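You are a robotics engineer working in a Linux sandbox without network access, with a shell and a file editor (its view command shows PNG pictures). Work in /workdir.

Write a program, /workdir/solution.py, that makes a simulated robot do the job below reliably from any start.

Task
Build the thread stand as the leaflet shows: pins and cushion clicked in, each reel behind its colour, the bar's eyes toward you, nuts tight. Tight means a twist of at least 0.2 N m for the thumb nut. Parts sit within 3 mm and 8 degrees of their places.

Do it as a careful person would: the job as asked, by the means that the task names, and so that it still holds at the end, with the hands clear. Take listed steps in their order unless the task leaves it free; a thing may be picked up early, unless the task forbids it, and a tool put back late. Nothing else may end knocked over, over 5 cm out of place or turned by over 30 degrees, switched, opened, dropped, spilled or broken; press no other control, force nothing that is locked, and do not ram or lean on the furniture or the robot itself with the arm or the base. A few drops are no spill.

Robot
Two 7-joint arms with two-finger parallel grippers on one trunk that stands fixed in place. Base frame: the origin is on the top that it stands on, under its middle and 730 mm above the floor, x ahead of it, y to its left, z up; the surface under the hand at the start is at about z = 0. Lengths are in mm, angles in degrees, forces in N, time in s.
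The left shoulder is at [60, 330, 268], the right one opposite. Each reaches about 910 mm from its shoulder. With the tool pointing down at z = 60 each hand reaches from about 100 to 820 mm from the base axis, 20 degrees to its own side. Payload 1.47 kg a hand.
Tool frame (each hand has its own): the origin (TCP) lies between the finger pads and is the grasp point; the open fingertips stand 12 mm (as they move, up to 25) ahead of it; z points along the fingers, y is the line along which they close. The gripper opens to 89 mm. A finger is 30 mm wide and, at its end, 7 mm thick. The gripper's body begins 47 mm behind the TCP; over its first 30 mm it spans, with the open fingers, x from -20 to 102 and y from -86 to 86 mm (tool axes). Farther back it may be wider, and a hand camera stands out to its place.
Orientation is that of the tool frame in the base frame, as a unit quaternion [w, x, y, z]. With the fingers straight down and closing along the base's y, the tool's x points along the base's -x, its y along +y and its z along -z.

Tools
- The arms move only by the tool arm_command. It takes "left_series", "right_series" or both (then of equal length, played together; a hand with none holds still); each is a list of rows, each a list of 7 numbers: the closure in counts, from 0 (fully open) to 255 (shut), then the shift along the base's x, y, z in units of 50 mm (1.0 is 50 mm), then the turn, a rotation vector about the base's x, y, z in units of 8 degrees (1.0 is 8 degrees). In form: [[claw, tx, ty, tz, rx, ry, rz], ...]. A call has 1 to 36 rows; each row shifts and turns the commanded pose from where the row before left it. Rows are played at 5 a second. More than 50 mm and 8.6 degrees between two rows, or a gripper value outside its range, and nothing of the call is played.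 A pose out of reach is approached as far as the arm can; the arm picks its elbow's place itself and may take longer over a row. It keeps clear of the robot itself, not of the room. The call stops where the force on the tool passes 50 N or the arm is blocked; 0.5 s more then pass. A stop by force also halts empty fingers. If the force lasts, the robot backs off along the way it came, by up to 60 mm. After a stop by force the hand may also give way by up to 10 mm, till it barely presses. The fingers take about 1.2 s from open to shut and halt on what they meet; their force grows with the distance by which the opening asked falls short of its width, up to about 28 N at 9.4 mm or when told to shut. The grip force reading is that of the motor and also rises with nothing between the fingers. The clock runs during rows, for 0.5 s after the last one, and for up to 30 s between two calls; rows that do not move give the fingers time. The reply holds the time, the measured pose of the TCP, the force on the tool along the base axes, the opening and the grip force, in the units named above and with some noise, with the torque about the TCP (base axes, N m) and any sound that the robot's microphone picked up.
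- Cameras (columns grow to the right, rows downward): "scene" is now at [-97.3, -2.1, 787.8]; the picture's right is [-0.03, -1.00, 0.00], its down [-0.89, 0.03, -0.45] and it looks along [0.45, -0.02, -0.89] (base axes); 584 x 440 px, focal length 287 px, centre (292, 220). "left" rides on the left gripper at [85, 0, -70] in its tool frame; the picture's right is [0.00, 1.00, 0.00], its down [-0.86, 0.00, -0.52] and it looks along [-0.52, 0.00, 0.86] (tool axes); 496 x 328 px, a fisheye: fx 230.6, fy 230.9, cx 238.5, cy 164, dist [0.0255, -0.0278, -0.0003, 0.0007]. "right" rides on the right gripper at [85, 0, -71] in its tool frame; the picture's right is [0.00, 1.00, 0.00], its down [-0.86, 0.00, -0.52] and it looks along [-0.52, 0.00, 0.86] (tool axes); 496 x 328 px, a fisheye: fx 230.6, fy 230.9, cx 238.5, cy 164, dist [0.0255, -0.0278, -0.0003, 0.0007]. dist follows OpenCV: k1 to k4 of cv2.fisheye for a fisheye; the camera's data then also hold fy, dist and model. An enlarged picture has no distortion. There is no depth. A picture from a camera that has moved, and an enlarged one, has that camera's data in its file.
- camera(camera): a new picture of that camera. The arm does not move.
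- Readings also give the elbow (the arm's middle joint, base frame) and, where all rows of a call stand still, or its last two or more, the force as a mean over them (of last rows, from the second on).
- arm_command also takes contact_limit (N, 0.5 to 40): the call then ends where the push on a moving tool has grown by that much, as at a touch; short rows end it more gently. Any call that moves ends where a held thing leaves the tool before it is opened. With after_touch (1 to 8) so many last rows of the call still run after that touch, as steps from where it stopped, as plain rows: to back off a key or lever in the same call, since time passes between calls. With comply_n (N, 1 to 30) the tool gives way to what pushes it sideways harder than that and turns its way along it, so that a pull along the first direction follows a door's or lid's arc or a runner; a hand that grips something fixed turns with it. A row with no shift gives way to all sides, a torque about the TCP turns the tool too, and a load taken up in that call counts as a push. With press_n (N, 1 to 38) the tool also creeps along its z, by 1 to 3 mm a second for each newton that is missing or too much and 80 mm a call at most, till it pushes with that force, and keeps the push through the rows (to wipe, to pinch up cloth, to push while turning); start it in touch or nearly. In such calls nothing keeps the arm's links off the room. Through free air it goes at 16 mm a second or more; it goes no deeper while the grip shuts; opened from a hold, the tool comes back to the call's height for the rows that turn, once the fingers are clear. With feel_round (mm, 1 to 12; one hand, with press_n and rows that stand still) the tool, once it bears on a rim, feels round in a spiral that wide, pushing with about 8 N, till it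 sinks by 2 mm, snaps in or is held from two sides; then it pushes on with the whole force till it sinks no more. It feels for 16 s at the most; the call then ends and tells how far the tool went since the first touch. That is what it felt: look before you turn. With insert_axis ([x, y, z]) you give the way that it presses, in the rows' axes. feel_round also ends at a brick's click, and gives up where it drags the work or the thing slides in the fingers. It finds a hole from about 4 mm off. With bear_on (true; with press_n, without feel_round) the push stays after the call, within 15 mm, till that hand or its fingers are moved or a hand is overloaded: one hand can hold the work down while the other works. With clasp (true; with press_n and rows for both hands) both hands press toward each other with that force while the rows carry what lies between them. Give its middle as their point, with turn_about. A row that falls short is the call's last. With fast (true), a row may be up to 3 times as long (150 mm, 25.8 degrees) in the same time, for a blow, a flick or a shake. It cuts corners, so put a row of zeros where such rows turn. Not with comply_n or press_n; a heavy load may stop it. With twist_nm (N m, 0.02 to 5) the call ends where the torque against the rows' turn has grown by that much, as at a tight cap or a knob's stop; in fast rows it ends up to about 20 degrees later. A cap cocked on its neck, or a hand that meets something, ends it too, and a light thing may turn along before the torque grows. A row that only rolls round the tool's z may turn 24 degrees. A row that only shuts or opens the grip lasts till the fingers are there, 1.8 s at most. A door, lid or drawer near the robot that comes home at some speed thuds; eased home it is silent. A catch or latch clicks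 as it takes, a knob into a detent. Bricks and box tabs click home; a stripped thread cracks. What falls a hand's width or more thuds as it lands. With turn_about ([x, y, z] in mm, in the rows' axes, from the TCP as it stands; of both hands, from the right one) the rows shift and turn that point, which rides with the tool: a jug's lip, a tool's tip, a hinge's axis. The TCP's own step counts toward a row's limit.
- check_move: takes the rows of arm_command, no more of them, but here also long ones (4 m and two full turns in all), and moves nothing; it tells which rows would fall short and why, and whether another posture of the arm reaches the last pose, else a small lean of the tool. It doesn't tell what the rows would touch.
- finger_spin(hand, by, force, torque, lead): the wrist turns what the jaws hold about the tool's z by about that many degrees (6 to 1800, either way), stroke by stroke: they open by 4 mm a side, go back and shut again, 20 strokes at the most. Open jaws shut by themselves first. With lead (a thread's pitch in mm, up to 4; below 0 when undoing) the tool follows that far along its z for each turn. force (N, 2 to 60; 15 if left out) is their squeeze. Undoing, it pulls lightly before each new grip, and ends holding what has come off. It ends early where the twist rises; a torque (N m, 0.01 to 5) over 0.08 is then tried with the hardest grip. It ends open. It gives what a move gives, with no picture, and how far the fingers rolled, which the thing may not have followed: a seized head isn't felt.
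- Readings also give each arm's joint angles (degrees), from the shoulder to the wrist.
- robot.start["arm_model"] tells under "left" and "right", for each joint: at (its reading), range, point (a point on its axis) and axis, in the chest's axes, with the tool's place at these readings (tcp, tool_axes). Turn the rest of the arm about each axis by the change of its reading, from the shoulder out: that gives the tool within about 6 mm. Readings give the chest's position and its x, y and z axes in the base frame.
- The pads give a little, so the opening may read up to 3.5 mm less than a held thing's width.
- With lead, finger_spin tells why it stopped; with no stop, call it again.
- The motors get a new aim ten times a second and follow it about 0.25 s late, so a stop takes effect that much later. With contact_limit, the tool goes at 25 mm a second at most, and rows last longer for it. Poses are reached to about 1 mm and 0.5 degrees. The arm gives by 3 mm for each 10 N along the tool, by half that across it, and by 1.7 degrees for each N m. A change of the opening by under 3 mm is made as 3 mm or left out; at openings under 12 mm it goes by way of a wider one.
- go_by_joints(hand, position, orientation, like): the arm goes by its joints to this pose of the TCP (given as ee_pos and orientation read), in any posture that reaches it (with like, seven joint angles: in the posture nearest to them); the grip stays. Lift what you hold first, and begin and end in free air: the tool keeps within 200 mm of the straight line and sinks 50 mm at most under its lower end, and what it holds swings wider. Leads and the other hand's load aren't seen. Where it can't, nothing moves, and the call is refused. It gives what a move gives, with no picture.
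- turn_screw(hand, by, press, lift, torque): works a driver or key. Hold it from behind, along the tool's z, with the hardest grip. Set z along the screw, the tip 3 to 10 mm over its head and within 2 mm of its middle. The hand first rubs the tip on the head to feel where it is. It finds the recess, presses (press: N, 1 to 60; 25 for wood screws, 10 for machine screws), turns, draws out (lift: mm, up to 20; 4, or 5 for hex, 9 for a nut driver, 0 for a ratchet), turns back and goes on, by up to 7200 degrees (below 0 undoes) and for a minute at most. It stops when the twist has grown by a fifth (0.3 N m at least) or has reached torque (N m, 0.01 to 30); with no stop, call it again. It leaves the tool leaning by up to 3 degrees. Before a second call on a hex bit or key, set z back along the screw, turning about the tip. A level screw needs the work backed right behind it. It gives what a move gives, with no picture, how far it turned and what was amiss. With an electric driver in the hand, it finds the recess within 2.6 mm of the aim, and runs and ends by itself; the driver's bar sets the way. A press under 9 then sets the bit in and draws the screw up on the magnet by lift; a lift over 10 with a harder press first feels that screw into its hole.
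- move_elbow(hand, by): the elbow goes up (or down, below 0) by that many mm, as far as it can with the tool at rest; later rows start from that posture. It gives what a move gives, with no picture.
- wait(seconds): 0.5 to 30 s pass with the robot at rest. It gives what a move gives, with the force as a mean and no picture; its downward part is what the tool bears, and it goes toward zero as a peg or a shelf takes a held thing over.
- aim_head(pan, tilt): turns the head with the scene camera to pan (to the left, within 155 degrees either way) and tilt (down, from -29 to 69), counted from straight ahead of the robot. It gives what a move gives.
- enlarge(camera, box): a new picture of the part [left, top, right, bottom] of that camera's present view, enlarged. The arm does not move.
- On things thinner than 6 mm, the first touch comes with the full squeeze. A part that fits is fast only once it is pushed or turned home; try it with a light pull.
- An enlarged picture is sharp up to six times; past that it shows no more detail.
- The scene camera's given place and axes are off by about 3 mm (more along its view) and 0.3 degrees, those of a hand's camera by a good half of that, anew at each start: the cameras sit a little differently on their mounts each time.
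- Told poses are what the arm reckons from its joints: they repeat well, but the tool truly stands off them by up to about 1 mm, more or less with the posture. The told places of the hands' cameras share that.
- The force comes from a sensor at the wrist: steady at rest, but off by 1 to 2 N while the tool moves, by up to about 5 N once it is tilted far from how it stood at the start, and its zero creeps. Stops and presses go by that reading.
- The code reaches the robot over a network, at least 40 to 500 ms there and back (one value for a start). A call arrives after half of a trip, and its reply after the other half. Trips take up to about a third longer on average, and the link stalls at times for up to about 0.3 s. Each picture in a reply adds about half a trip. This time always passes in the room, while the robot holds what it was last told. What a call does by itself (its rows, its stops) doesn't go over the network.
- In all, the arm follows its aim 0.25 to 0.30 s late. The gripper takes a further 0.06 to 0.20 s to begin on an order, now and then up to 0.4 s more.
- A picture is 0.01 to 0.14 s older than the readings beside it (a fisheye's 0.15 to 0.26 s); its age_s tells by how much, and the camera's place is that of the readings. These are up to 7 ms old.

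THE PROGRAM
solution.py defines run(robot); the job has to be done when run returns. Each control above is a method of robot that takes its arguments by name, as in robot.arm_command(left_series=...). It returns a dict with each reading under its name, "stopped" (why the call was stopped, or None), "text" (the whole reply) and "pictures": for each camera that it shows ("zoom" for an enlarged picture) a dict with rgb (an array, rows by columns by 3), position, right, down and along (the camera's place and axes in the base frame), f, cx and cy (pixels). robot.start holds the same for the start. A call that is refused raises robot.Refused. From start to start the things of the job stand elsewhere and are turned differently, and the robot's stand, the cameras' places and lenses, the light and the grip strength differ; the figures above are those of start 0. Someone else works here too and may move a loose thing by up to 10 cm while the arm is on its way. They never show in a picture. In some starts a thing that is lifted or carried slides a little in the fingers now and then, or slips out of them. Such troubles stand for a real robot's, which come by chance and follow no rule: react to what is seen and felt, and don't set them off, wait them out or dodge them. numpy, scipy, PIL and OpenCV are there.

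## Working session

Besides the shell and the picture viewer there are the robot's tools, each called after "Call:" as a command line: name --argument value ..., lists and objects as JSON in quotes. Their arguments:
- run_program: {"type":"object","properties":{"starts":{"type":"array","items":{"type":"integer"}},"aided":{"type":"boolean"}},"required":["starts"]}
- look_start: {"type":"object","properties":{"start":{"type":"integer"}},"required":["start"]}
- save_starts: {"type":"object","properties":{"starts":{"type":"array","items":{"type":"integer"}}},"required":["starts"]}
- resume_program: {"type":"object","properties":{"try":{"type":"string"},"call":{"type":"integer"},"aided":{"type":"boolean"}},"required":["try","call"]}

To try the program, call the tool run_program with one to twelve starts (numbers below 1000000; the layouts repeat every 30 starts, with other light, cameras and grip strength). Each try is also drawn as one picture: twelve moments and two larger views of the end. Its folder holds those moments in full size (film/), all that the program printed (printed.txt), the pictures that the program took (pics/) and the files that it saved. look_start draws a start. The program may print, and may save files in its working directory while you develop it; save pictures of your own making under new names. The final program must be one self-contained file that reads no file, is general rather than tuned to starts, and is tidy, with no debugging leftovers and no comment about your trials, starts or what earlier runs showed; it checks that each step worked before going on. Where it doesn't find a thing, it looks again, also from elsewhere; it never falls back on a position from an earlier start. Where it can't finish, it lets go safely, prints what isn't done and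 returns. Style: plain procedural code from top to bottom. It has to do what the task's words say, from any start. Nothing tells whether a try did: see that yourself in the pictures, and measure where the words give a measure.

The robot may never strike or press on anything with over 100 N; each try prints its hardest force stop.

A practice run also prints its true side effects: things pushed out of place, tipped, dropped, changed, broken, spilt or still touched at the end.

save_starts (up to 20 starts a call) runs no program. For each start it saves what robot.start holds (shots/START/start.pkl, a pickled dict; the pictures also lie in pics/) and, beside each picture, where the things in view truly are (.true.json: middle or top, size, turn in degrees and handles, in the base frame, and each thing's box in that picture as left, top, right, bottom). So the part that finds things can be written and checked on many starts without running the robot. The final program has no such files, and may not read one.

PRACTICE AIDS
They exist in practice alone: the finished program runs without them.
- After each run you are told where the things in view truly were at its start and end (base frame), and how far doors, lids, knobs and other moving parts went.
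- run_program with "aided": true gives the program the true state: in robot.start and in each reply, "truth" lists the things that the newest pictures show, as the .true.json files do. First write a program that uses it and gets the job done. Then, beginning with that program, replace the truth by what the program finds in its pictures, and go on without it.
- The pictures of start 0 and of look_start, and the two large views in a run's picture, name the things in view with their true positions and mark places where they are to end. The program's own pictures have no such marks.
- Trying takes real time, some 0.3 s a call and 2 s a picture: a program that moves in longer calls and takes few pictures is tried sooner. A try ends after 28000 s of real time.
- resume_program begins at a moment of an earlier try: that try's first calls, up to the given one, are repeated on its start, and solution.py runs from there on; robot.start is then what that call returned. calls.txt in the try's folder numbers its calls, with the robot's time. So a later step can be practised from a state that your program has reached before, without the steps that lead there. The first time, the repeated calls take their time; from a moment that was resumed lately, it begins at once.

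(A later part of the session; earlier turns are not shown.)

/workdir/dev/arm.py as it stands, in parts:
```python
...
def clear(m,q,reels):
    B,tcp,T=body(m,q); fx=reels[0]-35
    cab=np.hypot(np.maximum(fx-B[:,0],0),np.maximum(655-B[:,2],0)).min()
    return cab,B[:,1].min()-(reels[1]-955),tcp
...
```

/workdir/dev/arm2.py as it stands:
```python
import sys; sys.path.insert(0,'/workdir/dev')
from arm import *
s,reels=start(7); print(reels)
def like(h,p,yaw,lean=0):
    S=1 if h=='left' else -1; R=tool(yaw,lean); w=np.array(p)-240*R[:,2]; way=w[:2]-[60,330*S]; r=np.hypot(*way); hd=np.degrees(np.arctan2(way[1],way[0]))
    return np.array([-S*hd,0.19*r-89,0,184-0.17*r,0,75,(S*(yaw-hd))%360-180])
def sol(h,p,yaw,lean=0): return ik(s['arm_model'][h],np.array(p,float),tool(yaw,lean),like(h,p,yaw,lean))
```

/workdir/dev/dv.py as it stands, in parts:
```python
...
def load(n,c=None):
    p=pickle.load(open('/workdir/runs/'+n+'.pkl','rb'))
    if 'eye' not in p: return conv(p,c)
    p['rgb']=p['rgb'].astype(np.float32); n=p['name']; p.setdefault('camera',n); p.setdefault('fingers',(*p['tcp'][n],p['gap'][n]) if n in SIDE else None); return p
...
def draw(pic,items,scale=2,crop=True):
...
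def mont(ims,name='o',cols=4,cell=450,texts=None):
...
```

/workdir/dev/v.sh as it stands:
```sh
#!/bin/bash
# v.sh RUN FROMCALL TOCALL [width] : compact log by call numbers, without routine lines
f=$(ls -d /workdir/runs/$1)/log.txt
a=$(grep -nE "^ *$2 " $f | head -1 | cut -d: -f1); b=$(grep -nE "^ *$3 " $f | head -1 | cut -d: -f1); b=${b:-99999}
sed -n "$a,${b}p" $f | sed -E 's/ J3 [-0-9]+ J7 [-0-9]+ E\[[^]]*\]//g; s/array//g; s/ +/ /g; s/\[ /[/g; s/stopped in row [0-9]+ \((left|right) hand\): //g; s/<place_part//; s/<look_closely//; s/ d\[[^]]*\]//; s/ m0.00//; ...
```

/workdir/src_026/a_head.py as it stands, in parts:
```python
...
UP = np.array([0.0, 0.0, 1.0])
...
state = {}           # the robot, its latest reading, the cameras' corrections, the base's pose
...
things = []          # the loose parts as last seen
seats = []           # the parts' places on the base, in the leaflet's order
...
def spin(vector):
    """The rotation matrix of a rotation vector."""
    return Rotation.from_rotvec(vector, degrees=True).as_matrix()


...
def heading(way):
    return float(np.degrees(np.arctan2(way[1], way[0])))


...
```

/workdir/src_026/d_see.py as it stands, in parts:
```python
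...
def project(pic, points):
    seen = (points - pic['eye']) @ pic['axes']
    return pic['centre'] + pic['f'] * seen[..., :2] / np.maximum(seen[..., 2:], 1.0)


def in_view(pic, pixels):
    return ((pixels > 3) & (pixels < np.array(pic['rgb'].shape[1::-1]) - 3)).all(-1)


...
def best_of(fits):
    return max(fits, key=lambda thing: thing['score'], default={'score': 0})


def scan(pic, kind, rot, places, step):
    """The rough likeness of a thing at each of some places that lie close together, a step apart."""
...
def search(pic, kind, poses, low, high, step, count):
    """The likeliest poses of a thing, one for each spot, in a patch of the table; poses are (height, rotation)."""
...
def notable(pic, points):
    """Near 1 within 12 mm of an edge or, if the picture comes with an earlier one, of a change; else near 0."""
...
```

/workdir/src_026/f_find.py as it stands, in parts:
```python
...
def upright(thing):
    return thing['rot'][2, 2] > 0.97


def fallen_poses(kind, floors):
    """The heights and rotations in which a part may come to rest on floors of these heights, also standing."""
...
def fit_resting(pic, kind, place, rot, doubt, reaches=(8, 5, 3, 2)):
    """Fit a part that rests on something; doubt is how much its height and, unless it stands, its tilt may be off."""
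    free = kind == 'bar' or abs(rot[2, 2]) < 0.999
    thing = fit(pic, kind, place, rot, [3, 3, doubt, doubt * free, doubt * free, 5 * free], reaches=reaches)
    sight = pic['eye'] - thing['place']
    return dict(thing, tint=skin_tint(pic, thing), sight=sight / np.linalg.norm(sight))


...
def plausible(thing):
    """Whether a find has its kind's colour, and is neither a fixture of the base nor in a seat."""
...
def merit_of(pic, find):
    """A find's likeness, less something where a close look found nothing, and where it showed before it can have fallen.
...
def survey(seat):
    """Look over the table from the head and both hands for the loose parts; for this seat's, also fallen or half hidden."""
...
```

```bash
cd /workdir; grep -E "^ *(41[89]|42[0-6]|449|450|55[0-6]|58[7-9]|62[0-9]) " runs/026_start3/log.txt | grep -v enl| cut -c1-330; grep -hE "go_ .*hand_over" runs/02[56]*/log.txt | cut -c1-200
```

```text
418  955.2 go_ travel<park | r [ 329.8 -454.8  229.6] d[ -0.6 -90.3  -0.2] y-90 g16.8 F[ 0.2 -0.2 -0.4] J3 -10 J7 -110 E[ -65 -308  537]  
419  957.4 arm set_gap<take | l [330.4 364.5 230. ] d[ 0.2 -0.1  0.3] y90 g42.9 F[ 0.2 -0.6 -0.6] J3 -11 J7 -90 E[-95 357 521]  
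420  960.1 go_ travel<look_closely<take | l [284.2 196.1 204.4] d[ -46.  -168.5  -25.3] y156 g42.9 F[ 0.3 -0.9 -0.7] J3 5 J7 4 E[-87 394 519]  
421  966.0 arm travel<look_closely | l [285.5 196.5  87.8] d[0.6 0.3 0.8] y156 g42.9 F[ 0.1 -0.9 -0.3] J3 6 J7 3 E[-25 364 551]  
423  968.1 arm take | l [288.5 195.4  78.4] d[ 1.2 -2.   8.3] y156 g42.9 F[-12.2  -0.2  19. ] J3 6 J7 2 E[-17 361 554]  
424  969.5 arm settle<take | l [289.5 195.2  78.2] d[ 2.2 -2.2  8.1] y156 g42.9 F[-16.4   3.   34.3] J3 5 J7 1 E[-16 361 554]  
425  970.6 arm settle<take | l [289.7 195.7  77.8] d[ 2.4 -1.7  7.7] y156 g42.9 F[-0.1 -0.6 -1. ] J3 5 J7 -0 E[-17 362 554] stopped in row 2 (left hand): the force on the tool passed its limit at 59 N (the readings are from after the stop) 
426  971.8 arm take | l [289.8 195.5  78.4] d[ 2.5 -1.9 47. ] y156 g42.9 F[-0.2 -0.5 -0.3] J3 6 J7 1 E[-16 360 554] stopped in row 1 (left hand): touch 
450 1031.9 arm take | l [286.7 196.6  79.8] d[-11.5   4.    9.7] y156 g42.9 F[ 1.  -0.8 -0.4] J3 -14 J7 14 E[  7 396 553] stopped in row 2 (left hand): the force on the tool passed its limit at 50 N (the readings are from after the stop) 
550 1269.9 arm set_gap<hand_over<set_right | l [330.2 455.4 230. ] d[ 0.2 -0.5  0.1] y90 g27.5 F[ 0.2 -0.8  0.1] J3 -9 J7 -109 E[-65 308 537]  
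551 1271.9 arm rise<travel | r [ 370.8 -358.1  205. ] d[-0.5 -0.1  0. ] y168 g17.9 F[ 0.2  0.4 -0.3] J3 13 J7 -1 E[ -37 -282  545]  
552 1276.4 go_ travel<hand_over | r [ 418.9 -179.3  321.6] d[ 47.6 178.7 116.6] y88 g17.9 F[0.3 1.1 0.3] J3 -62 J7 85 E[  16 -538  476] stopped (right hand): the arm was blocked (forearm on something outside) ['the right forearm leant on something, up to 61 N']
553 1281.2 go_ travel<hand_over | r [ 329.7 -365.1  229.6] d[ -89.2 -185.8  -92. ] y-90 g17.9 F[ 0.2  0.2 -0.2] J3 -8 J7 -92 E[ -94 -342  522]  
554 1284.3 go_ travel<put_back | r [ 370.8 -358.1  205.1] d[ 41.1   7.  -24.5] y168 g17.9 F[ 0.2 -0.1 -0.2] J3 12 J7 0 E[ -37 -285  546]  
555 1290.4 arm travel | r [ 370.3 -357.5   80.5] d[-0.2  0.5  0. ] y168 g17.9 F[ 0.4  0.4 -0.4] J3 15 J7 3 E[  39 -308  564]  
556 1293.2 arm put_back | r [ 370.6 -357.7   40.5] d[0.1 0.3 2. ] y168 g17.9 F[0.3 0.1 0.5] J3 16 J7 5 E[  81 -322  565] stopped in row 4 (right hand): touch 
587 1365.1 arm set_gap<hand_over<set_right | l [329.7 454.5 229.6] d[ 0.1 -0.5  0. ] y90 g27.5 F[ 0.4 -0.4 -0.1] J3 -10 J7 -109 E[-66 308 537]  
588 1367.1 arm rise<travel | r [ 371.  -358.3  205.4] d[-0.5 -0.1  0.4] y120 g17.3 F[ 0.2  0.2 -0.3] J3 15 J7 47 E[ -37 -278  545]  
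589 1371.3 go_ travel<hand_over | r [ 422.7 -193.9  327.9] d[ 51.2 164.3 122.9] y82 g17.3 F[0.1 1.2 0.3] J3 -58 J7 91 E[  -5 -537  471] stopped (right hand): the arm was blocked (forearm on something outside) ['the right forearm leant on something, up to 60 N']
620 1453.6 arm settle<take | r [ 372.3 -357.6   62.5] d[-0.1  0.3 -0.1] y-144 g27.5 F[ 0.1 -0.2 -0.3] J3 -17 J7 -37 E[  56 -346  565]  
621 1455.7 arm take | r [ 371.7 -357.8   40.1] d[-0.7  0.1  0.2] y-144 g27.5 F[ 0.2  0.2 -0.4] J3 -17 J7 -39 E[  81 -342  565]  
622 1457.5 arm set_gap<take | r [ 371.8 -357.8   40.2] d[-0.6  0.1  0.3] y-144 g17.6 F[ 0.4  0.2 -0.3] J3 -17 J7 -39 E[  81 -342  565]  
623 1459.2 arm lift | r [ 371.9 -357.8   53.9] d[-0.5  0.1 -0. ] y-144 g17.6 F[ 0.4 -0.3 -0.8] J3 -17 J7 -38 E[  65 -344  565]  
624 1460.6 arm set_gap<hand_over<set_right | l [329.9 454.7 230.6] d[ 0.3 -0.7  0.1] y90 g27.5 F[ 0.4 -0.8  0.6] J3 -9 J7 -109 E[-66 308 537]  
625 1462.7 arm rise<travel | r [ 371.8 -358.   205.3] d[-0.6 -0.1  0.3] y-144 g17.6 F[ 0.2 -0.1 -0.7] J3 -13 J7 -35 E[ -43 -358  546]  
626 1465.0 go_ travel<hand_over | r [ 329.9 -364.8  229.8] d[-42.5  -6.9  24.8] y-90 g17.6 F[ 0.2  0.3 -0.7] J3 -8 J7 -92 E[ -94 -342  523]  
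627 1467.4 go_ travel<put_back | r [ 371.5 -357.7  204.9] d[ 41.6   7.1 -24.9] y-144 g17.6 F[ 0.2  0.2 -0.4] J3 -14 J7 -35 E[ -42 -360  546]  
628 1473.6 arm travel | r [ 372.1 -357.5   80. ] d[ 0.3  0.3 -0.2] y-144 g17.6 F[ 0.1  0.1 -0.3] J3 -16 J7 -35 E[  36 -349  564]  
629 1476.4 arm put_back | r [ 372.4 -357.6   40.4] d[0.6 0.2 2.2] y-144 g17.6 F[ 0.2 -0.4 -0.1] J3 -17 J7 -37 E[  81 -341  565] stopped in row 4 (right hand): touch 
100  213.3 go_ travel<hand_over | r [330.2 -26.2 233.7] d[184.6  32.1  28.7] y-90 g17.2 F[ 0.1  0.1 -0.8] J3 -30 J7 -84 E[  39 -447  541]  
101  218.3 go_ hand_over<set_right | l [329.9  65.6 301.2] d[  -0.5 -389.9   71.5] y-90 g28.1 F[-0.3  0.3 -0.5] J3 -20 J7 102 E[-22 457 524]  
107  228.9 go_ travel<park<hand_over | r [ 330.2 -455.6  230. ] d[   0.  -379.9  -53.2] y-90 g28.4 F[-0.1 -0.4  0.3] J3 -10 J7 -110 E[ -65 -308  537]  
345  862.9 go_ travel<hand_over | l [330.5  27.2 233.1] d[205.7  44.7  28.1] y-90 g26.8 F[ 0.7 -0.9  1.5] J3 -31 J7 96 E[ 41 449 540]  
346  865.3 go_ hand_over<set_right | r [329.7 -64.2 299.2] d[ -0.5 390.9  69.1] y-90 g42.8 F[ 0.8  0.2 -0.4] J3 -19 J7 -79 E[ -24 -452  526]  
352  881.7 go_ travel<park<hand_over | l [330.1 454.9 230. ] d[ -0.4 378.2 -52.6] y90 g42.8 F[-0.2  0.3  0.7] J3 -10 J7 -109 E[-66 309 537]  
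552 1276.4 go_ travel<hand_over | r [ 418.9 -179.3  321.6] d[ 47.6 178.7 116.6] y88 g17.9 F[0.3 1.1 0.3] J3 -62 J7 85 E[  16 -538  476] stopped (right hand): the arm was blocked (forearm on something 
553 1281.2 go_ travel<hand_over | r [ 329.7 -365.1  229.6] d[ -89.2 -185.8  -92. ] y-90 g17.9 F[ 0.2  0.2 -0.2] J3 -8 J7 -92 E[ -94 -342  522]  
589 1371.3 go_ travel<hand_over | r [ 422.7 -193.9  327.9] d[ 51.2 164.3 122.9] y82 g17.3 F[0.1 1.2 0.3] J3 -58 J7 91 E[  -5 -537  471] stopped (right hand): the arm was blocked (forearm on something 
590 1376.1 go_ travel<hand_over | r [ 330.4 -364.5  230.2] d[ -92.3 -170.6  -97.7] y-90 g17.3 F[ 0.2 -0.2 -0.3] J3 -8 J7 -92 E[ -94 -343  523]  
626 1465.0 go_ travel<hand_over | r [ 329.9 -364.8  229.8] d[-42.5  -6.9  24.8] y-90 g17.6 F[ 0.2  0.3 -0.7] J3 -8 J7 -92 E[ -94 -342  523]  
661 1554.0 go_ travel<hand_over | r [ 408.6 -137.9  338.8] d[ 36.  220.  133.8] y-109 g17.3 F[0.2 0.9 0.8] J3 -45 J7 -90 E[ -16 -546  459] stopped (right hand): the arm was blocked (forearm on somethi
662 1556.4 go_ travel<hand_over | r [ 330.1 -364.5  230.3] d[ -78.5 -226.6 -108.5] y-90 g17.3 F[ 0.5 -0.5 -0.8] J3 -8 J7 -92 E[ -94 -342  522]  
663 1560.0 go_ travel<hand_over | r [387.9 -94.7 316.3] d[ 57.8 269.8  86. ] y-93 g17.3 F[-1.2  1.6  0.5] J3 -58 J7 -110 E[  42 -550  468] stopped (right hand): the arm was blocked (forearm on somethi
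510 1055.6 go_ travel<hand_over | r [330.4 -25.6 233.8] d[133.5 -84.   28.8] y-90 g17.0 F[-0.9 -0.1  0.2] J3 -29 J7 -84 E[  39 -445  542]  
511 1060.6 go_ hand_over<set_right | l [330.   65.8 301.1] d[   0.  -389.5   71.5] y-90 g27.8 F[-0.4  0.8 -0.2] J3 -21 J7 103 E[-21 461 523]  
518 1072.5 go_ travel<park<hand_over | r [ 329.8 -455.2  229.8] d[  -0.6 -380.2  -53.6] y-90 g28.5 F[-0.7 -0.5  0. ] J3 -10 J7 -110 E[ -66 -308  537]  
```

View /workdir/runs/026_start3/film.png

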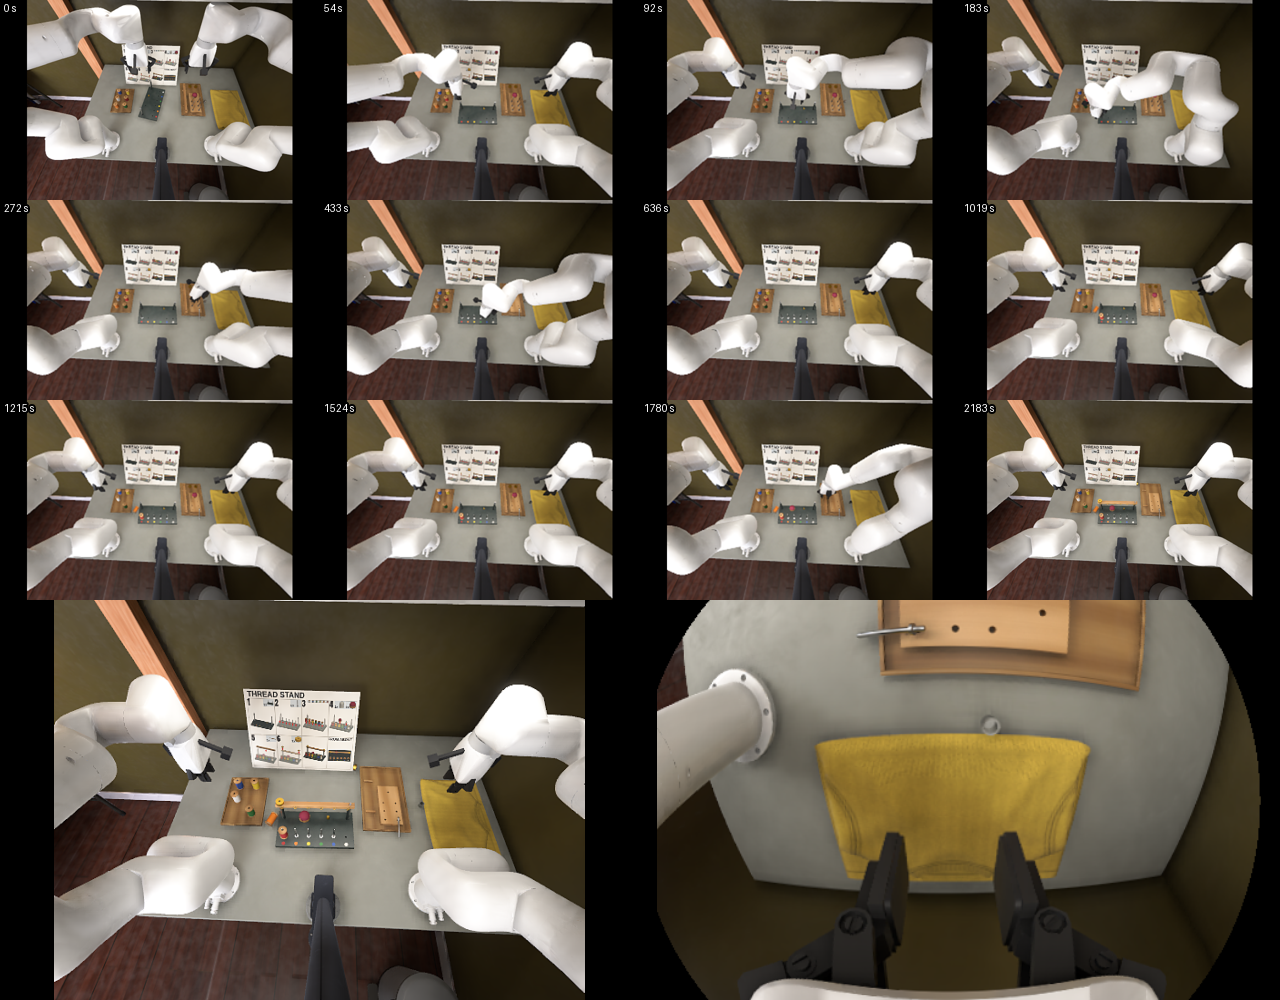

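```bash
cd /workdir; cat > dev/t61.py <<'E'
# t61.py RUN:CALL:x,y,z ... : crop of the last scene tile and last hand picture before that call round a point
exec(open('/workdir/dev/dv.py').read())
import re
def pics_before(run,call):
    out=[]
    for l in open(f'/workdir/runs/{run}/log.txt'):
        m=re.match(r' *(\d+) +[\d.]+ enl (\S+) (\w+) (p\d+)',l)
        if m and int(m[1])<=call: out.append((int(m[1]),m[2],m[3],m[4]))
    return out
if __name__=='__main__':
  ims=[];tx=[]
  for a in sys.argv[1:]:
    run,call,p=a.split(':'); p=np.array(eval(p),float); run=run if '_' in run else '026_start'+run
    L=pics_before(run,int(call))
    best=None
    for c,who,cam,n in [x for x in L if x[2]=='scene' and 'survey' in x[1] and 'table' not in x[1] and 'part_in' not in x[1]][-10:]:
        pic=load(run+'/'+n); u=project(pic,p); m=min(u.min(),(np.array(pic['rgb'].shape[1::-1])-u).min())
        if best is None or m>best[0]: best=(m,pic,u,n)
    m,pic,u,n=best; w=int(200*pic['f']/np.linalg.norm(p-pic['eye']))
    ims.append(cv2.getRectSubPix(pic['rgb'][:,:,::-1].astype(np.uint8),(w,w),(float(u[0]),float(u[1])))); tx.append(a+' '+n)
  mont(ims,cols=5,cell=330,texts=tx)
E
python dev/t61.py 1:346:296,-207,5 1:525:290,122,22 1:760:327,-105,22 3:333:272,-260,19 3:505:288,197,13 5:343:347,237,19 5:503:300,-197,21 5:597:398,-33,17 9:319:339,-60,18 9:616:501,144,17 13:549:326,-123,22 13:680:338,-178,10 13:800:419,-249,14
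```

```text
(no output)
```

View /workdir/pics/o.png

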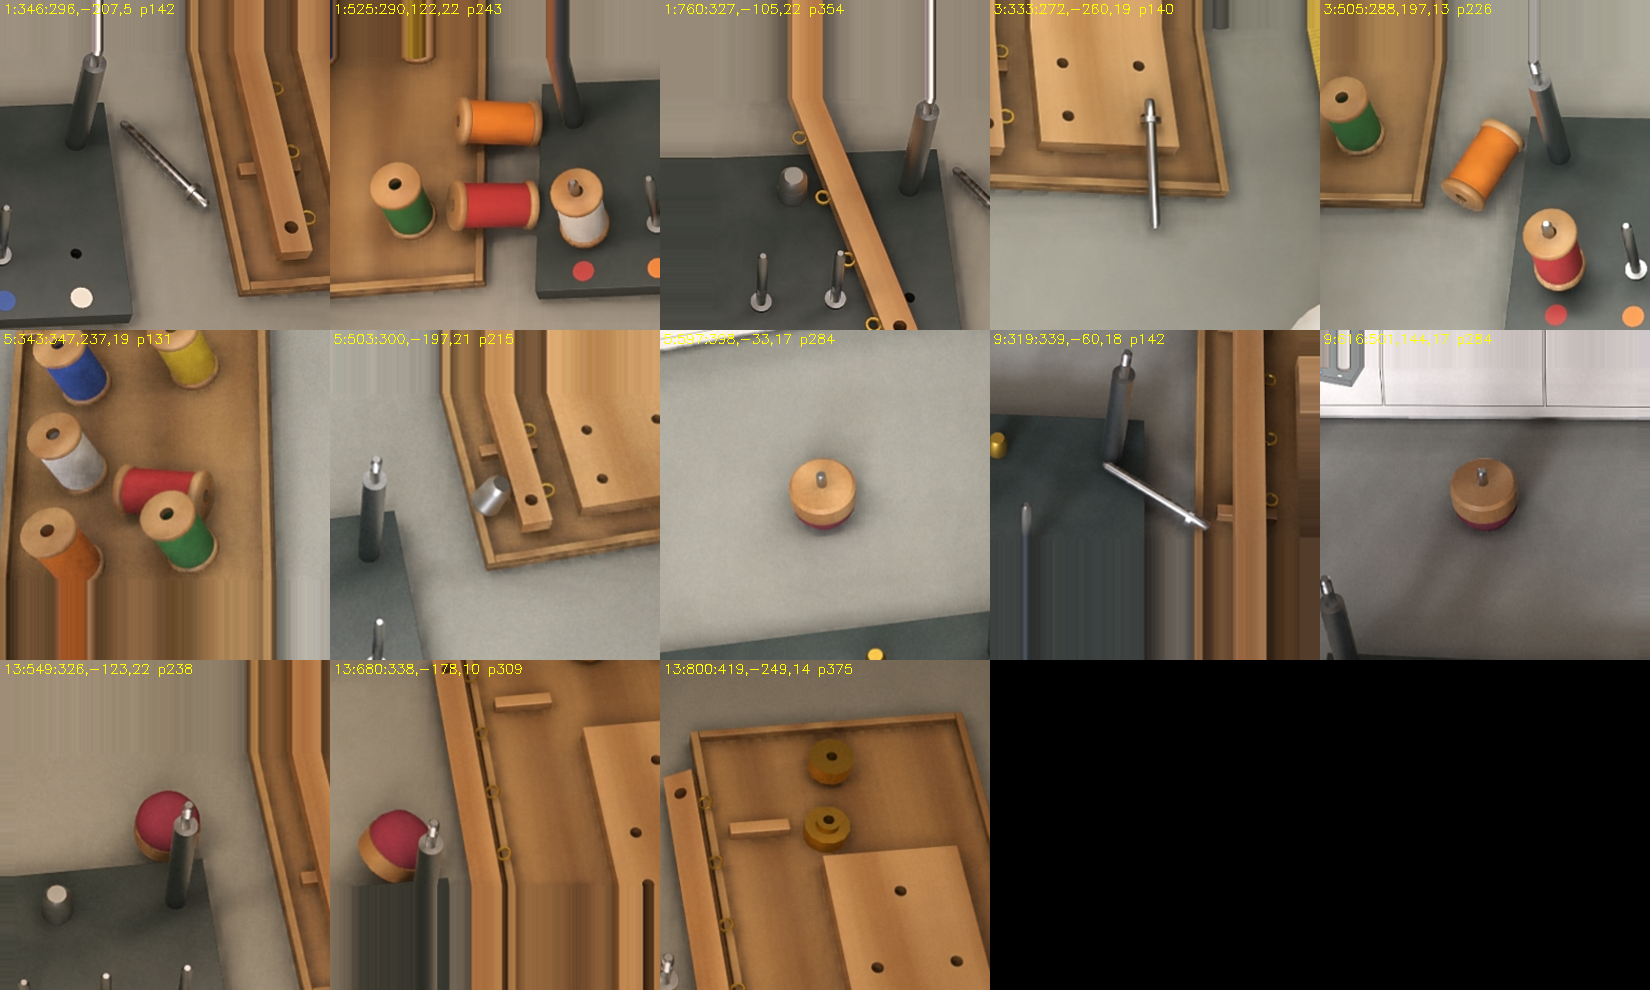

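```bash
cd /workdir; echo "-- 1 reel"; dev/v.sh 026_start1 346 470 190 | grep -vE "base_in|held" | head -30; echo "-- 1 bar";  dev/v.sh 026_start1 655 700 190 | head -14; echo "-- 5 reel"; dev/v.sh 026_start5 255 292 190 | head -12; echo "-- 13 bar"; dev/v.sh 026_start13 575 605 190|head; echo "-- 13 nut"; dev/v.sh 026_start13 705 730 190 | head
```

```text
-- 1 reel
 near pin [453. 488.3 41.8] sc 0.19 [0.16, 0.25] was [455. 471.6 41. ] 0.35 tilt 0 T (([246, 71, 42]), -163.0, 0)
 pick False pin
=== fill False pin [107.5 -30. 42. ] call 346
 near reel [324.6 172.7 29.7] sc 0.85 [0.93, 0.69] was [327.1 173. 29. ] 0.76 tilt 0 T (([325, 173, 30]), 0.0, 0)
352 arm take | l [325.2 173. 88.3] y168 g42.7 F[0.3 0.1 -0.6] 
353 arm take | l [325.1 172.6 49.7] y168 g42.7 F[0.3 0. -0.6] 
355 arm lift | l [325. 172.8 63.9] y168 g28.3 F[0.4 0.2 -1.1] 
357 arm bring | l [265.6 94.9 204.9] y168 g28.3 F[0.5 0.2 -0.7] 
358 arm set_gap<bring | l [265.6 94.8 204.8] y168 g43.2 F[0.7 0.2 -0.5] ['heard: thud']
 DROP reel [265.6 94.8 204.8]
 SEEN reel [([267.0, 121.0, 19.0], 90, 0.47)] T [([264.0, 121.0, 23.0], 4.0, 66)]
 part_in False reel [247.2 70.5 50.2] tilt 0.0 yaw -92.3 sc 0.05 d [0.1 0. 8.2] T (([264, 121, 23]), 4.0, 66)
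 near reel [263.9 119.9 17. ] tilt 88.2 yaw 86.6 sc 0.32 [0.96, 0.51] was [266.8 121.1 18.6] 0.51 tilt 90 T (([264, 121, 23]), 4.0, 66)
 pick False reel
 SEEN reel [([327.0, 237.0, 29.0], 0, np.float64(0.8))] T [([264.0, 121.0, 23.0], 4.0, 66)]
 near reel [324.6 236.8 29.6] sc 0.75 [0.17, 0.32] was [326.8 236.9 29. ] 0.80 tilt 0 T (([325, 237, 30]), 0.0, 0)
406 arm take | l [324.3 237.1 88.4] y168 g43.2 F[0.5 0.1 -0.5] 
407 arm take | l [324.1 236.8 49.9] y168 g43.2 F[0.3 0.3 -0.6] 
409 arm lift | l [324.6 237. 64.2] y168 g28.3 F[0.3 0.2 -1.1] 
415 arm lower | l [246.2 70.7 127.8] y60 g28.3 F[0.4 0.2 -0.6] 
416 arm lower | l [246.4 70.1 62.5] y60 g28.1 F[0.3 0.5 -0.1] touch 
 insert True reel short -0.0 click False
 part_in True reel [246.2 69.6 42.6] tilt 0.0 yaw -92.3 sc 0.89 d [0.4 -0.5 -0. ] T (([246, 70, 43]), -107.0, 0)
=== fill True reel [-107.5 -30. 42. ] call 419
 near reel [264.6 236.9 29.7] sc 0.85 [0.63, 1.1] was [267.4 237.4 29. ] 0.76 tilt 0 T (([265, 237, 30]), 0.0, 0)
425 arm take | l [264. 237.3 88.3] y168 g43.2 F[0.5 0.5 -0.6] 
427 arm take | l [264.7 236.8 49.7] y168 g43.2 F[0.4 0.4 -0.7] 
429 arm lift | l [265.4 236.9 64. ] y168 g28.3 F[0.3 0.6 -0.8] 
431 arm bring | l [248.8 77. 204.6] y168 g28.3 F[0.4 0.5 -0.8] 
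 DROP reel [248.8 77.1 204.5]
-- 1 bar
655 arm bring | r [331.3 -134.3 205.3] y180 g18.0 F[0.6 0.2 -1.4] 
656 arm set_gap<bring | r [331.3 -134.4 205.3] y180 g40.1 F[0.7 0.2 -1. ] ['heard: thud']
 DROP bar [331.3 -134.4 205.2]
 SEEN bar [([329.0, -109.0, 20.0], 0, 0.75)] T [([327.0, -105.0, 22.0], 13.0, 180)]
 part_in False bar [314.2 -39.7 118.8] tilt 0.0 yaw -92.3 sc 0.04 d [-0.5 0. 7.9] T (([327, -105, 22]), 13.0, 180)
 near bar [327.9 -108.4 21.1] tilt 2.1 yaw -167.4 sc 0.81 [0.28, 0.44] was [329.1 -109.4 20. ] 0.75 tilt 0 T (([327, -105, 22]), 13.0, 180)
681 arm take | r [327.6 -108.4 62.1] y-168 g40.1 F[0.9 0.3 0. ] 
683 arm take | r [328.6 -108.1 62.2] y-168 g40.1 F[0.5 0.2 -0.3] touch 
 pick False bar
-- 5 reel
 SEEN reel [([348.0, 237.0, 19.0], 90, 0.64)] T [([347.0, 237.0, 19.0], -15.0, 90)]
 part_in False reel [213.5 109. 50.1] tilt 0.0 yaw -92.0 sc 0.04 d [0.3 0. 8.1] T (([314, 224, 30]), -2.0, 0)
 near reel [346. 237. 18.7] tilt 89.3 yaw -104.7 sc 0.85 [0.91, 0.51] was [347.7 237.5 18.6] 0.68 tilt 90 T (([347, 237, 19]), -15.0, 90)
265 arm take | l [346.6 237.3 77. ] y-105 g43.7 F[-1.1 0.4 4.3] 
266 arm take | l [346.7 237.4 77.1] y-105 g43.3 F[-0.2 0. 1.1] touch 
 pick False reel
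 SEEN reel [([348.0, 238.0, 19.0], 90, 0.65)] T [([347.0, 237.0, 19.0], -15.0, 90)]
 near reel [346.6 237.9 18.6] tilt 90.8 yaw -104.7 sc 0.84 [0.93, 0.52] was [347.8 237.9 18.6] 0.69 tilt 90 T (([347, 237, 19]), -15.0, 90)
290 arm take | l [344.3 225.8 77.2] y75 g44.1 F[-1.6 0.3 6.5] 
-- 13 bar
 SEEN bar [([337.0, -174.0, 7.0], 0, 0.54)] T [([338.0, -178.0, 10.0], 0.0, 21)]
 part_in False bar [281. -7.3 119.3] tilt 0.0 yaw -92.0 sc 0.05 d [-0.7 -0.3 8.3] T (([338, -178, 10]), 0.0, 21)
 near bar [337.4 -174.8 8.5] tilt 19.7 yaw -0.5 sc 0.78 [0.34, 0.59] was [337.4 -174.2 7. ] 0.54 tilt 0 T (([338, -178, 10]), 0.0, 21)
586 arm take | r [337.9 -174.3 49.2] y179 g40.0 F[0.5 -0.7 0.2] 
589 arm take | r [337.5 -174.6 29.7] y179 g40.0 F[0.7 -0.6 0.9] touch 
590 arm take | r [337.2 -174.7 30.7] y179 g40.0 F[0.7 -0.7 0.2] 
 pick False bar
-- 13 nut
 SEEN nut [([418.0, -249.0, 14.0], 0, 0.83)] T []
 part_in False nut [285.3 108.1 132.2] tilt 0.0 yaw -92.0 sc -0.03 d [-0.3 0.2 7.3] T None
 near nut [417.8 -248.3 8.7] sc 0.73 [0.27, 1.06] was [417.7 -249.1 14. ] 0.83 tilt 0 T None
718 arm take | r [417.5 -248. 50.8] y-174 g38.8 F[0.6 -0.8 0.5] 
719 arm take | r [417.5 -248.1 37.8] y-174 g39.2 F[0.4 -0.9 1.3] touch 
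 pick False nut
```

```bash
cd /workdir; cat dev/arm.py | head -60; cat dev/t60.py | head -40
```

```text
import pickle,numpy as np,json,glob
from scipy.spatial.transform import Rotation as Rot
from scipy.optimize import least_squares
np.set_printoptions(precision=0,suppress=True,linewidth=200)
def fk(m,q):
    R=np.eye(3); t=np.zeros(3); P=[];A=[]
    for p,a,d in zip(np.array(m['point']),np.array(m['axis']),np.array(q)-m['at']):
        P.append(R@p+t);A.append(R@a); Q=Rot.from_rotvec(np.radians(d)*a/np.linalg.norm(a)).as_matrix()
        t=t+R@(p-Q@p); R=R@Q
    o=np.array([0,0,268.])
    return np.array(P)+o,np.array(A),R@m['tcp']+t+o,R@np.array(m['tool_axes']).T
def body(m,q):
    P,A,tcp,T=fk(m,q); w=P[4]; corner=w+342.5*A[4]*np.sign(A[4]@(P[3]-w))
    return np.vstack([np.linspace(corner,w,12),np.linspace(P[3],corner,3),np.linspace(P[1],P[3],5),[w+(P[6]-w)*[1,1,0]]]),tcp,T
def clear(m,q,reels):
    B,tcp,T=body(m,q); fx=reels[0]-35
    cab=np.hypot(np.maximum(fx-B[:,0],0),np.maximum(655-B[:,2],0)).min()
    return cab,B[:,1].min()-(reels[1]-955),tcp
def tool(yaw,lean=0): return Rot.from_euler('z',yaw,degrees=True).as_matrix()@np.diag([-1.,1,-1])@Rot.from_euler('y',lean,degrees=True).as_matrix()
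def ik(m,p,R,like):
    def f(q):
        _,_,tcp,T=fk(m,q); return np.r_[tcp-p,Rot.from_matrix(T@R.T).as_rotvec()*200,(q-like)*0.01]
    return least_squares(f,np.array(like,float)).x
def start(i):
    s=pickle.load(open(f'/workdir/shots/{i}/start.pkl','rb'))
    T=json.load(open(glob.glob(f'/workdir/shots/{i}/pics/*scene*.true.json')[0]))['things']
    return s,(np.mean([x['centre'] for x in T if 'cotton' in x['name']],0)[:2]/50).round(1)*50
exec(open('/workdir/dev/arm2.py').read())
for H in ((330,0,235),(380,0,235)):
  for b in (30,45,60,90):
    for h,S in (('left',1),('right',-1)):
        o=f'{H} b{b} {h:5s}'
        for nm,yaw,lean in (('in',90*S,b),('out',-90*S,-b)):
            p=np.array(H)-30*tool(yaw,lean)[:,2]; q=sol(h,p,yaw,lean); c=clear(s['arm_model'][h],q,reels)
            o+=f' | {nm} {q} cab {c[0]:.0f} err {np.linalg.norm(c[2]-p):.0f}'
        if h=='left' or b==45: print(o)
```

```bash
cd /workdir; cat > dev/t62.py <<'E'
# replay the first survey after each made drop; report the find against the truth
exec(open('/workdir/dev/dv.py').read())
import re,os
from multiprocessing import Pool
NAME={'pin':'reel pin','reel':'cotton reel','cushion':'pin cushion','thimble':'thimble','nut':'thumb nut','bar':'guide bar'}
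def cases(run):
    out=[];cur=[];first=None;drop=None;st=None;n=0;last=None
    for l in open(f'/workdir/runs/{run}/log.txt'):
        m=re.match(r' *(\d+) +[\d.]+ enl (\S+) (\w+) (p\d+)',l)
        if m and 'survey' in m[2]: cur.append(m[4])
        if l.startswith('    DROP'): drop=l.split()[1]; at=np.array(re.findall(r'-?[\d.]+',l),float)
        if l.startswith('=== fill'): st=int(l.split()[-1])
        if l.startswith('    SEEN'):
            if first is None: first=cur
            if drop: out.append(dict(run=run,kind=drop,first=first,pics=cur,state=st,T=eval(l.split(' T ')[1]),at=at)); drop=None
            cur=[]
    return out
def setup(c):
    s,a,th,se,_,_=pickle.load(open(f"/workdir/runs/{c['run']}/state{c['state']:04d}.pkl",'rb'))
    state.clear(); state.update(s); seats[:]=se; things[:]=th
    for x in seats: x['done']=bool(x['done']); x['tries']=int(x['done'])
    prev=[k for k,x in enumerate(seats) if x['at'].tolist()==s['seat']['at'].tolist() and x['kind']==s['seat']['kind']][0]
    seat=[x for x in seats[prev+1:] if x['kind']==c['kind']][0]
    if c['kind']=='pin' and prev==4: seat=seats[5]
    seat['tries']=1
    state.update(seat=seat,missed=[],balked=[]); state['touched'].add(c['kind'])
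    state['first pictures']=[load(c['run']+'/'+p) for p in c['first'][3:]]
    P=[load(c['run']+'/'+p) for p in c['pics']]; state['base']=P[-1]['base']
    it=iter(P[3:]); g=globals(); g['look']=lambda *a:next(it); g['table_pictures']=lambda:P[:3]; g['find_base']=lambda p:True
    return seat,P
def one(c):
    seat,P=setup(c); t=time.process_time(); survey(seat); k=c['kind']
    T=[np.array(x[0]) for x in c['T']]
    F=[x for x in things if x['kind']==k]
    if k in('pin','reel'): F=[x for x in F if not upright(x) or x['merit']<0.5] or F[-1:]
    d=[min([np.linalg.norm((x['place']-p)[:2]) for p in T],default=-1) for x in F]
    return f"{c['run'][9:]:3s}{c['pics'][0]} {k:8s} T {[(np.array(x[0]).astype(int).tolist(),x[2]) for x in c['T']]} -> "+' '.join(f"{x['place'].round().astype(int).tolist()} t{np.degrees(np.arccos(np.clip(x['rot'][2,2],-1,1))):.0f} s{x['score']:.2f} m{x['merit']:.2f} {'BAD' if e>15 else ''}" for x,e in zip(F,d))+(' NONE' if not F else '')+f' {time.process_time()-t:.0f}s'
if __name__=='__main__':
    C=[c for r in sorted(glob.glob('/workdir/runs/'+sys.argv[1])) for c in cases(os.path.basename(r)) if c['kind']!='bar' and (len(sys.argv)<3 or c['kind'] in sys.argv[2])]
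    cv2.setNumThreads(1)
    with Pool(os.cpu_count()) as p:
        for r in p.imap(one,C): print(r,flush=True)
E
nproc; time OMP_NUM_THREADS=1 python dev/t62.py '026*'
```

```text
2
1  p042 pin      T [([296, -207, 5], 93)] -> [321, -316, 44] t0 s0.62 m0.62 BAD 19s
1  p151 reel     T [([264, 121, 23], 66)] -> [267, 121, 19] t90 s0.51 m0.47  36s
1  p188 reel     T [([262, 123, 23], 64), ([317, 121, 22], 65)] -> [320, 121, 19] t90 s0.48 m0.44  [265, 124, 19] t90 s0.44 m0.40  40s
1  p254 thimble  T [([430, -442, 11], 0)] -> [428, -441, 13] t0 s0.81 m0.93  17s
1  p275 cushion  T [([352, -292, 37], 42)] -> [353, -293, 29] t0 s0.60 m0.60  14s
1  p363 nut      T [] -> [465, -316, 14] t0 s0.90 m0.90  11s
13 p039 pin      T [] -> [318, -312, 44] t0 s0.68 m0.68  18s
13 p071 reel     T [([247, 186, 26], 102)] -> [252, 186, 19] t90 s0.62 m0.58  47s
13 p140 reel     T [([213, 105, 43], 180)] -> [388, 221, 29] t0 s0.71 m0.71 BAD 22s
13 p161 thimble  T [([436, -398, 11], 0)] -> [431, -399, 13] t0 s0.75 m0.87  17s
13 p182 cushion  T [([326, -123, 22], 0)] ->  NONE 218s
13 p313 nut      T [] -> [464, -261, 14] t0 s0.89 m0.89  [418, -249, 14] t0 s0.83 m0.83  19s
2  p039 pin      T [] -> [336, -360, 44] t0 s0.61 m0.61  20s
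2  p071 reel     T [] -> [437, 174, 29] t0 s0.67 m0.67  15s
2  p092 reel     T [] -> [437, 174, 29] t0 s0.70 m0.70  15s
2  p113 thimble  T [([445, -451, 11], 0)] -> [444, -450, 13] t0 s0.76 m0.79  15s
2  p134 cushion  T [([419, -338, 30], 0)] -> [420, -338, 29] t0 s0.90 m0.90  14s
2  p175 nut      T [] -> [517, -361, 14] t0 s0.88 m0.88  [516, -315, 14] t0 s0.87 m0.87  7s
3  p039 pin      T [([272, -260, 19], 107)] -> [335, -214, 44] t0 s0.77 m0.77 BAD 31s
3  p149 reel     T [] -> [366, 342, 29] t0 s0.75 m0.75  28s
3  p170 reel     T [([288, 197, 13], 90)] -> [285, 196, 19] t90 s0.74 m0.70  71s
3  p237 thimble  T [([371, -358, 11], 180)] -> [371, -356, 15] t180 s0.65 m0.61  48s
3  p306 cushion  T [([420, -238, 30], 0)] -> [421, -236, 29] t0 s0.86 m0.86  28s
3  p380 nut      T [] -> [517, -260, 14] t0 s0.92 m0.92  20s
5  p039 pin      T [] -> [336, -310, 44] t0 s0.69 m0.69  28s
5  p071 reel     T [([347, 237, 19], 90)] -> [348, 237, 19] t90 s0.68 m0.64  58s
5  p137 reel     T [([347, 237, 19], 90)] -> [377, 287, 29] t0 s0.72 m0.72 BAD 23s
5  p158 thimble  T [([300, -197, 21], 20)] -> [439, 515, 13] t91 s0.53 m0.49 BAD 50s
5  p224 cushion  T [([398, -33, 17], 180)] -> [339, 243, 24] t95 s0.38 m0.34 BAD 96s
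5  p309 nut      T [] -> [516, -313, 14] t0 s0.89 m0.89  [516, -264, 14] t0 s0.84 m0.84  17s
9  p039 pin      T [([339, -60, 18], 84)] -> [370, -166, 44] t0 s0.61 m0.61 BAD 32s
9  p146 reel     T [] -> [435, 324, 29] t0 s0.71 m0.71  30s
Still running in the background as job /tmp/bash_jobs.1000/5f82c7710282 (pid 8573).
```

```bash
cd /workdir; kill -- -$(cat /tmp/bash_jobs.1000/5f82c7710282/pid); cat > dev/t63.py <<'E'
exec(open('/workdir/dev/dv.py').read())
C=[('026_start1/p142','pin',(296,-207,5),93),('026_start3/p140','pin',(272,-260,19),107),('026_start9/p142','pin',(339,-60,18),84),('026_start5/p284','cushion',(398,-33,17),180),('026_start9/p284','cushion',(501,144,17),180),('026_start13/p238','cushion',(326,-123,22),0),('026_start5/p215','thimble',(300,-197,21),20),('026_start1/p243','reel',(317,121,22),65)]
ims=[];tx=[]
for n,k,p,t in C:
    pic=load(n); p=np.array(p,float)
    poses=[(p[2],spin(y*UP)@spin([0,t,0])) for y in (np.arange(0,360,3) if t%180 else [0])]
    G=search(pic,k,poses,p[:2]-9,p[:2]+9,1.5,3) or [(p,poses[0][1])]
    f=best_of(fit_resting(pic,k,*g,0,(4,3,2)) for g in G)
    print(n,k,f['place'],heading(f['rot'][:,2]),f['score'],f['tint'],[scan(pic,k,f['rot'],f['place'][None],s)[0].round(2) for s in (1,2,3)],pic['f']/np.linalg.norm(p-pic['eye']))
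    ims.append(draw(pic,[f],4)); tx.append(f"{f['score']:.2f}")
mont(ims,cols=4,cell=400,texts=tx)
E
python dev/t63.py
```

```text
026_start1/p142 pin [ 297.06 -206.72    5.  ] 32.56581035386912 0.41869861357140736 [0.11 0.17] [np.float64(0.33), np.float64(0.23), np.float64(0.23)] 1.5315086436699779
026_start3/p140 pin [ 280.22 -257.13   19.  ] 80.81231801794611 0.38708327536535714 [0.29 0.52] [np.float64(0.3), np.float64(0.3), np.float64(0.23)] 1.4964175280905498
026_start9/p142 pin [345.26 -56.31  18.  ] -136.74732520201943 0.2235620566726085 [-0.01  0.05] [np.float64(0.18), np.float64(0.23), np.float64(0.23)] 1.922281323146008
026_start5/p284 cushion [397.37 -32.32  17.  ] 0.0 0.9025562411799487 [0.22 0.11] [np.float64(0.72), np.float64(0.7), np.float64(0.64)] 1.7326240051263755
026_start9/p284 cushion [499.92 143.53  17.  ] 0.0 0.7731209433804113 [0.34 0.06] [np.float64(0.61), np.float64(0.62), np.float64(0.59)] 1.7606932970982443
026_start13/p238 cushion [ 325.2 -125.    22. ] 0.0 0.5875406513630369 [0.79 0.32] [np.float64(0.46), np.float64(0.46), np.float64(0.42)] 1.4832865083369118
026_start5/p215 thimble [ 301.2 -197.2   21. ] -87.54682869050497 0.6621371252138677 [0.1  0.16] [np.float64(0.53), np.float64(0.53), np.float64(0.4)] 1.42664716119707
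026_start1/p243 reel [317.99 120.77  22.  ] 95.6985451216063 0.6201111617208219 [0.61 1.08] [np.float64(0.5), np.float64(0.46), np.float64(0.46)] 1.515563234677693
```

View /workdir/pics/o.png

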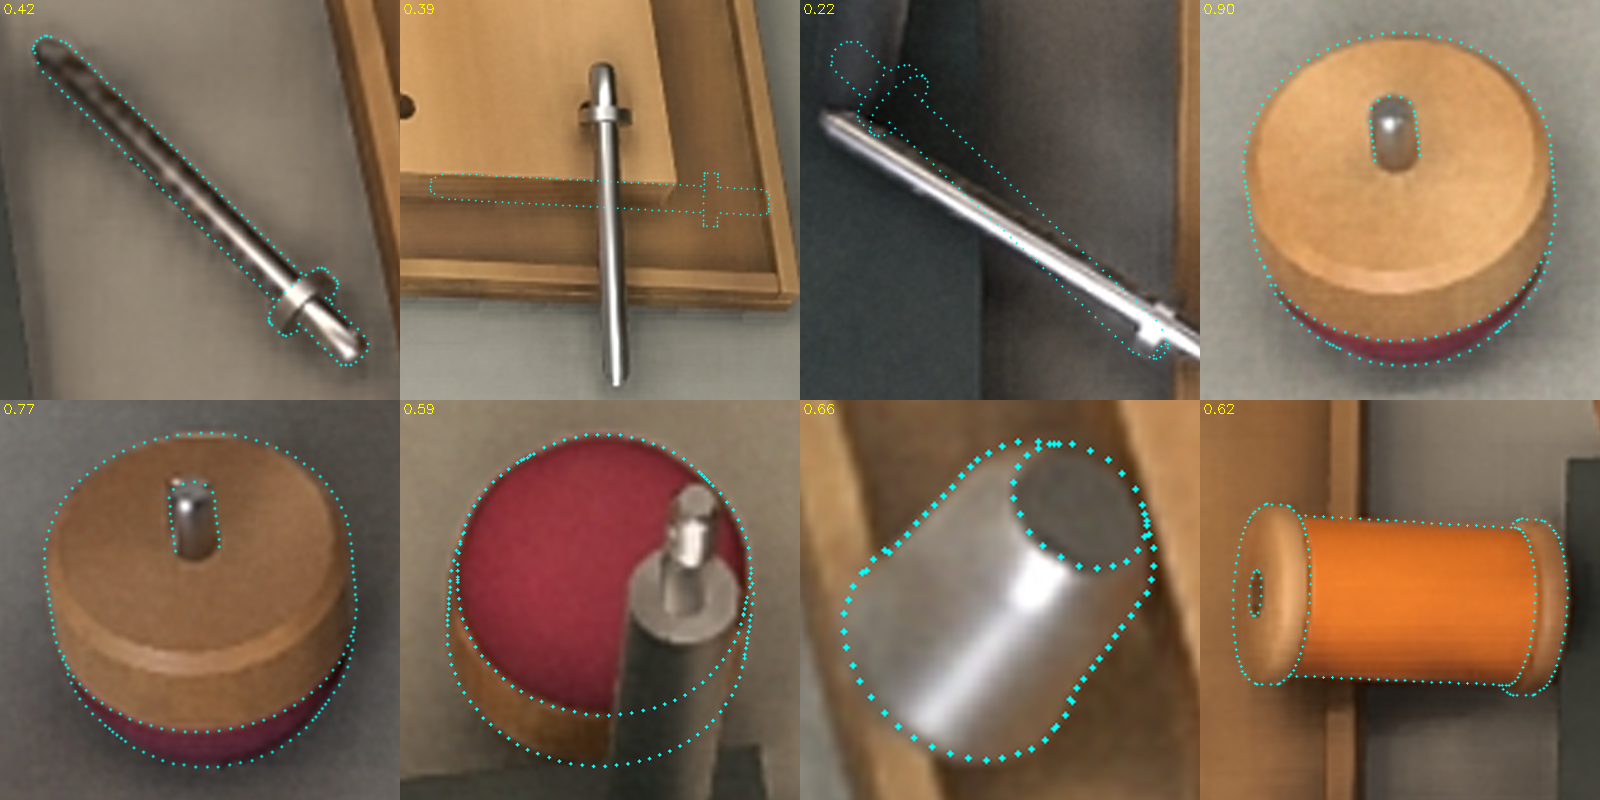

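```bash
cd /workdir; cat > dev/t64.py <<'E'
exec(open('/workdir/dev/t62.py').read().split("if __name__")[0])
c=[c for c in cases('026_start5') if c['kind']=='cushion'][0]
seat,P=setup(c)
for pic,e in zip(P[3:],state['first pictures']):
    if in_view(pic,project(pic,np.array([398,-33,17.]))):
        pic=dict(pic,earlier=e)
        G=search(pic,'cushion',fallen_poses('cushion',[4]),(370,-60),(430,0),2,3)
        for g in G:
            f=fit_resting(pic,'cushion',*g,0,(4,3,2)); print(g[0],g[1][2,2],f['score'],plausible(f),merit_of(pic,f))
        print(notable(pic,np.array([[[398,-33,17.],[398,-33,26]]])))
E
python dev/t64.py
```

```text
[396.   -32.    24.12] 0.8386705679454243 0.7568637229028589 False 0.7168637229028588
[[1. 1.]]
[396.   -32.    24.12] 0.8386705679454239 0.47373297651569074 False 0.43373297651569076
[[1. 1.]]
```

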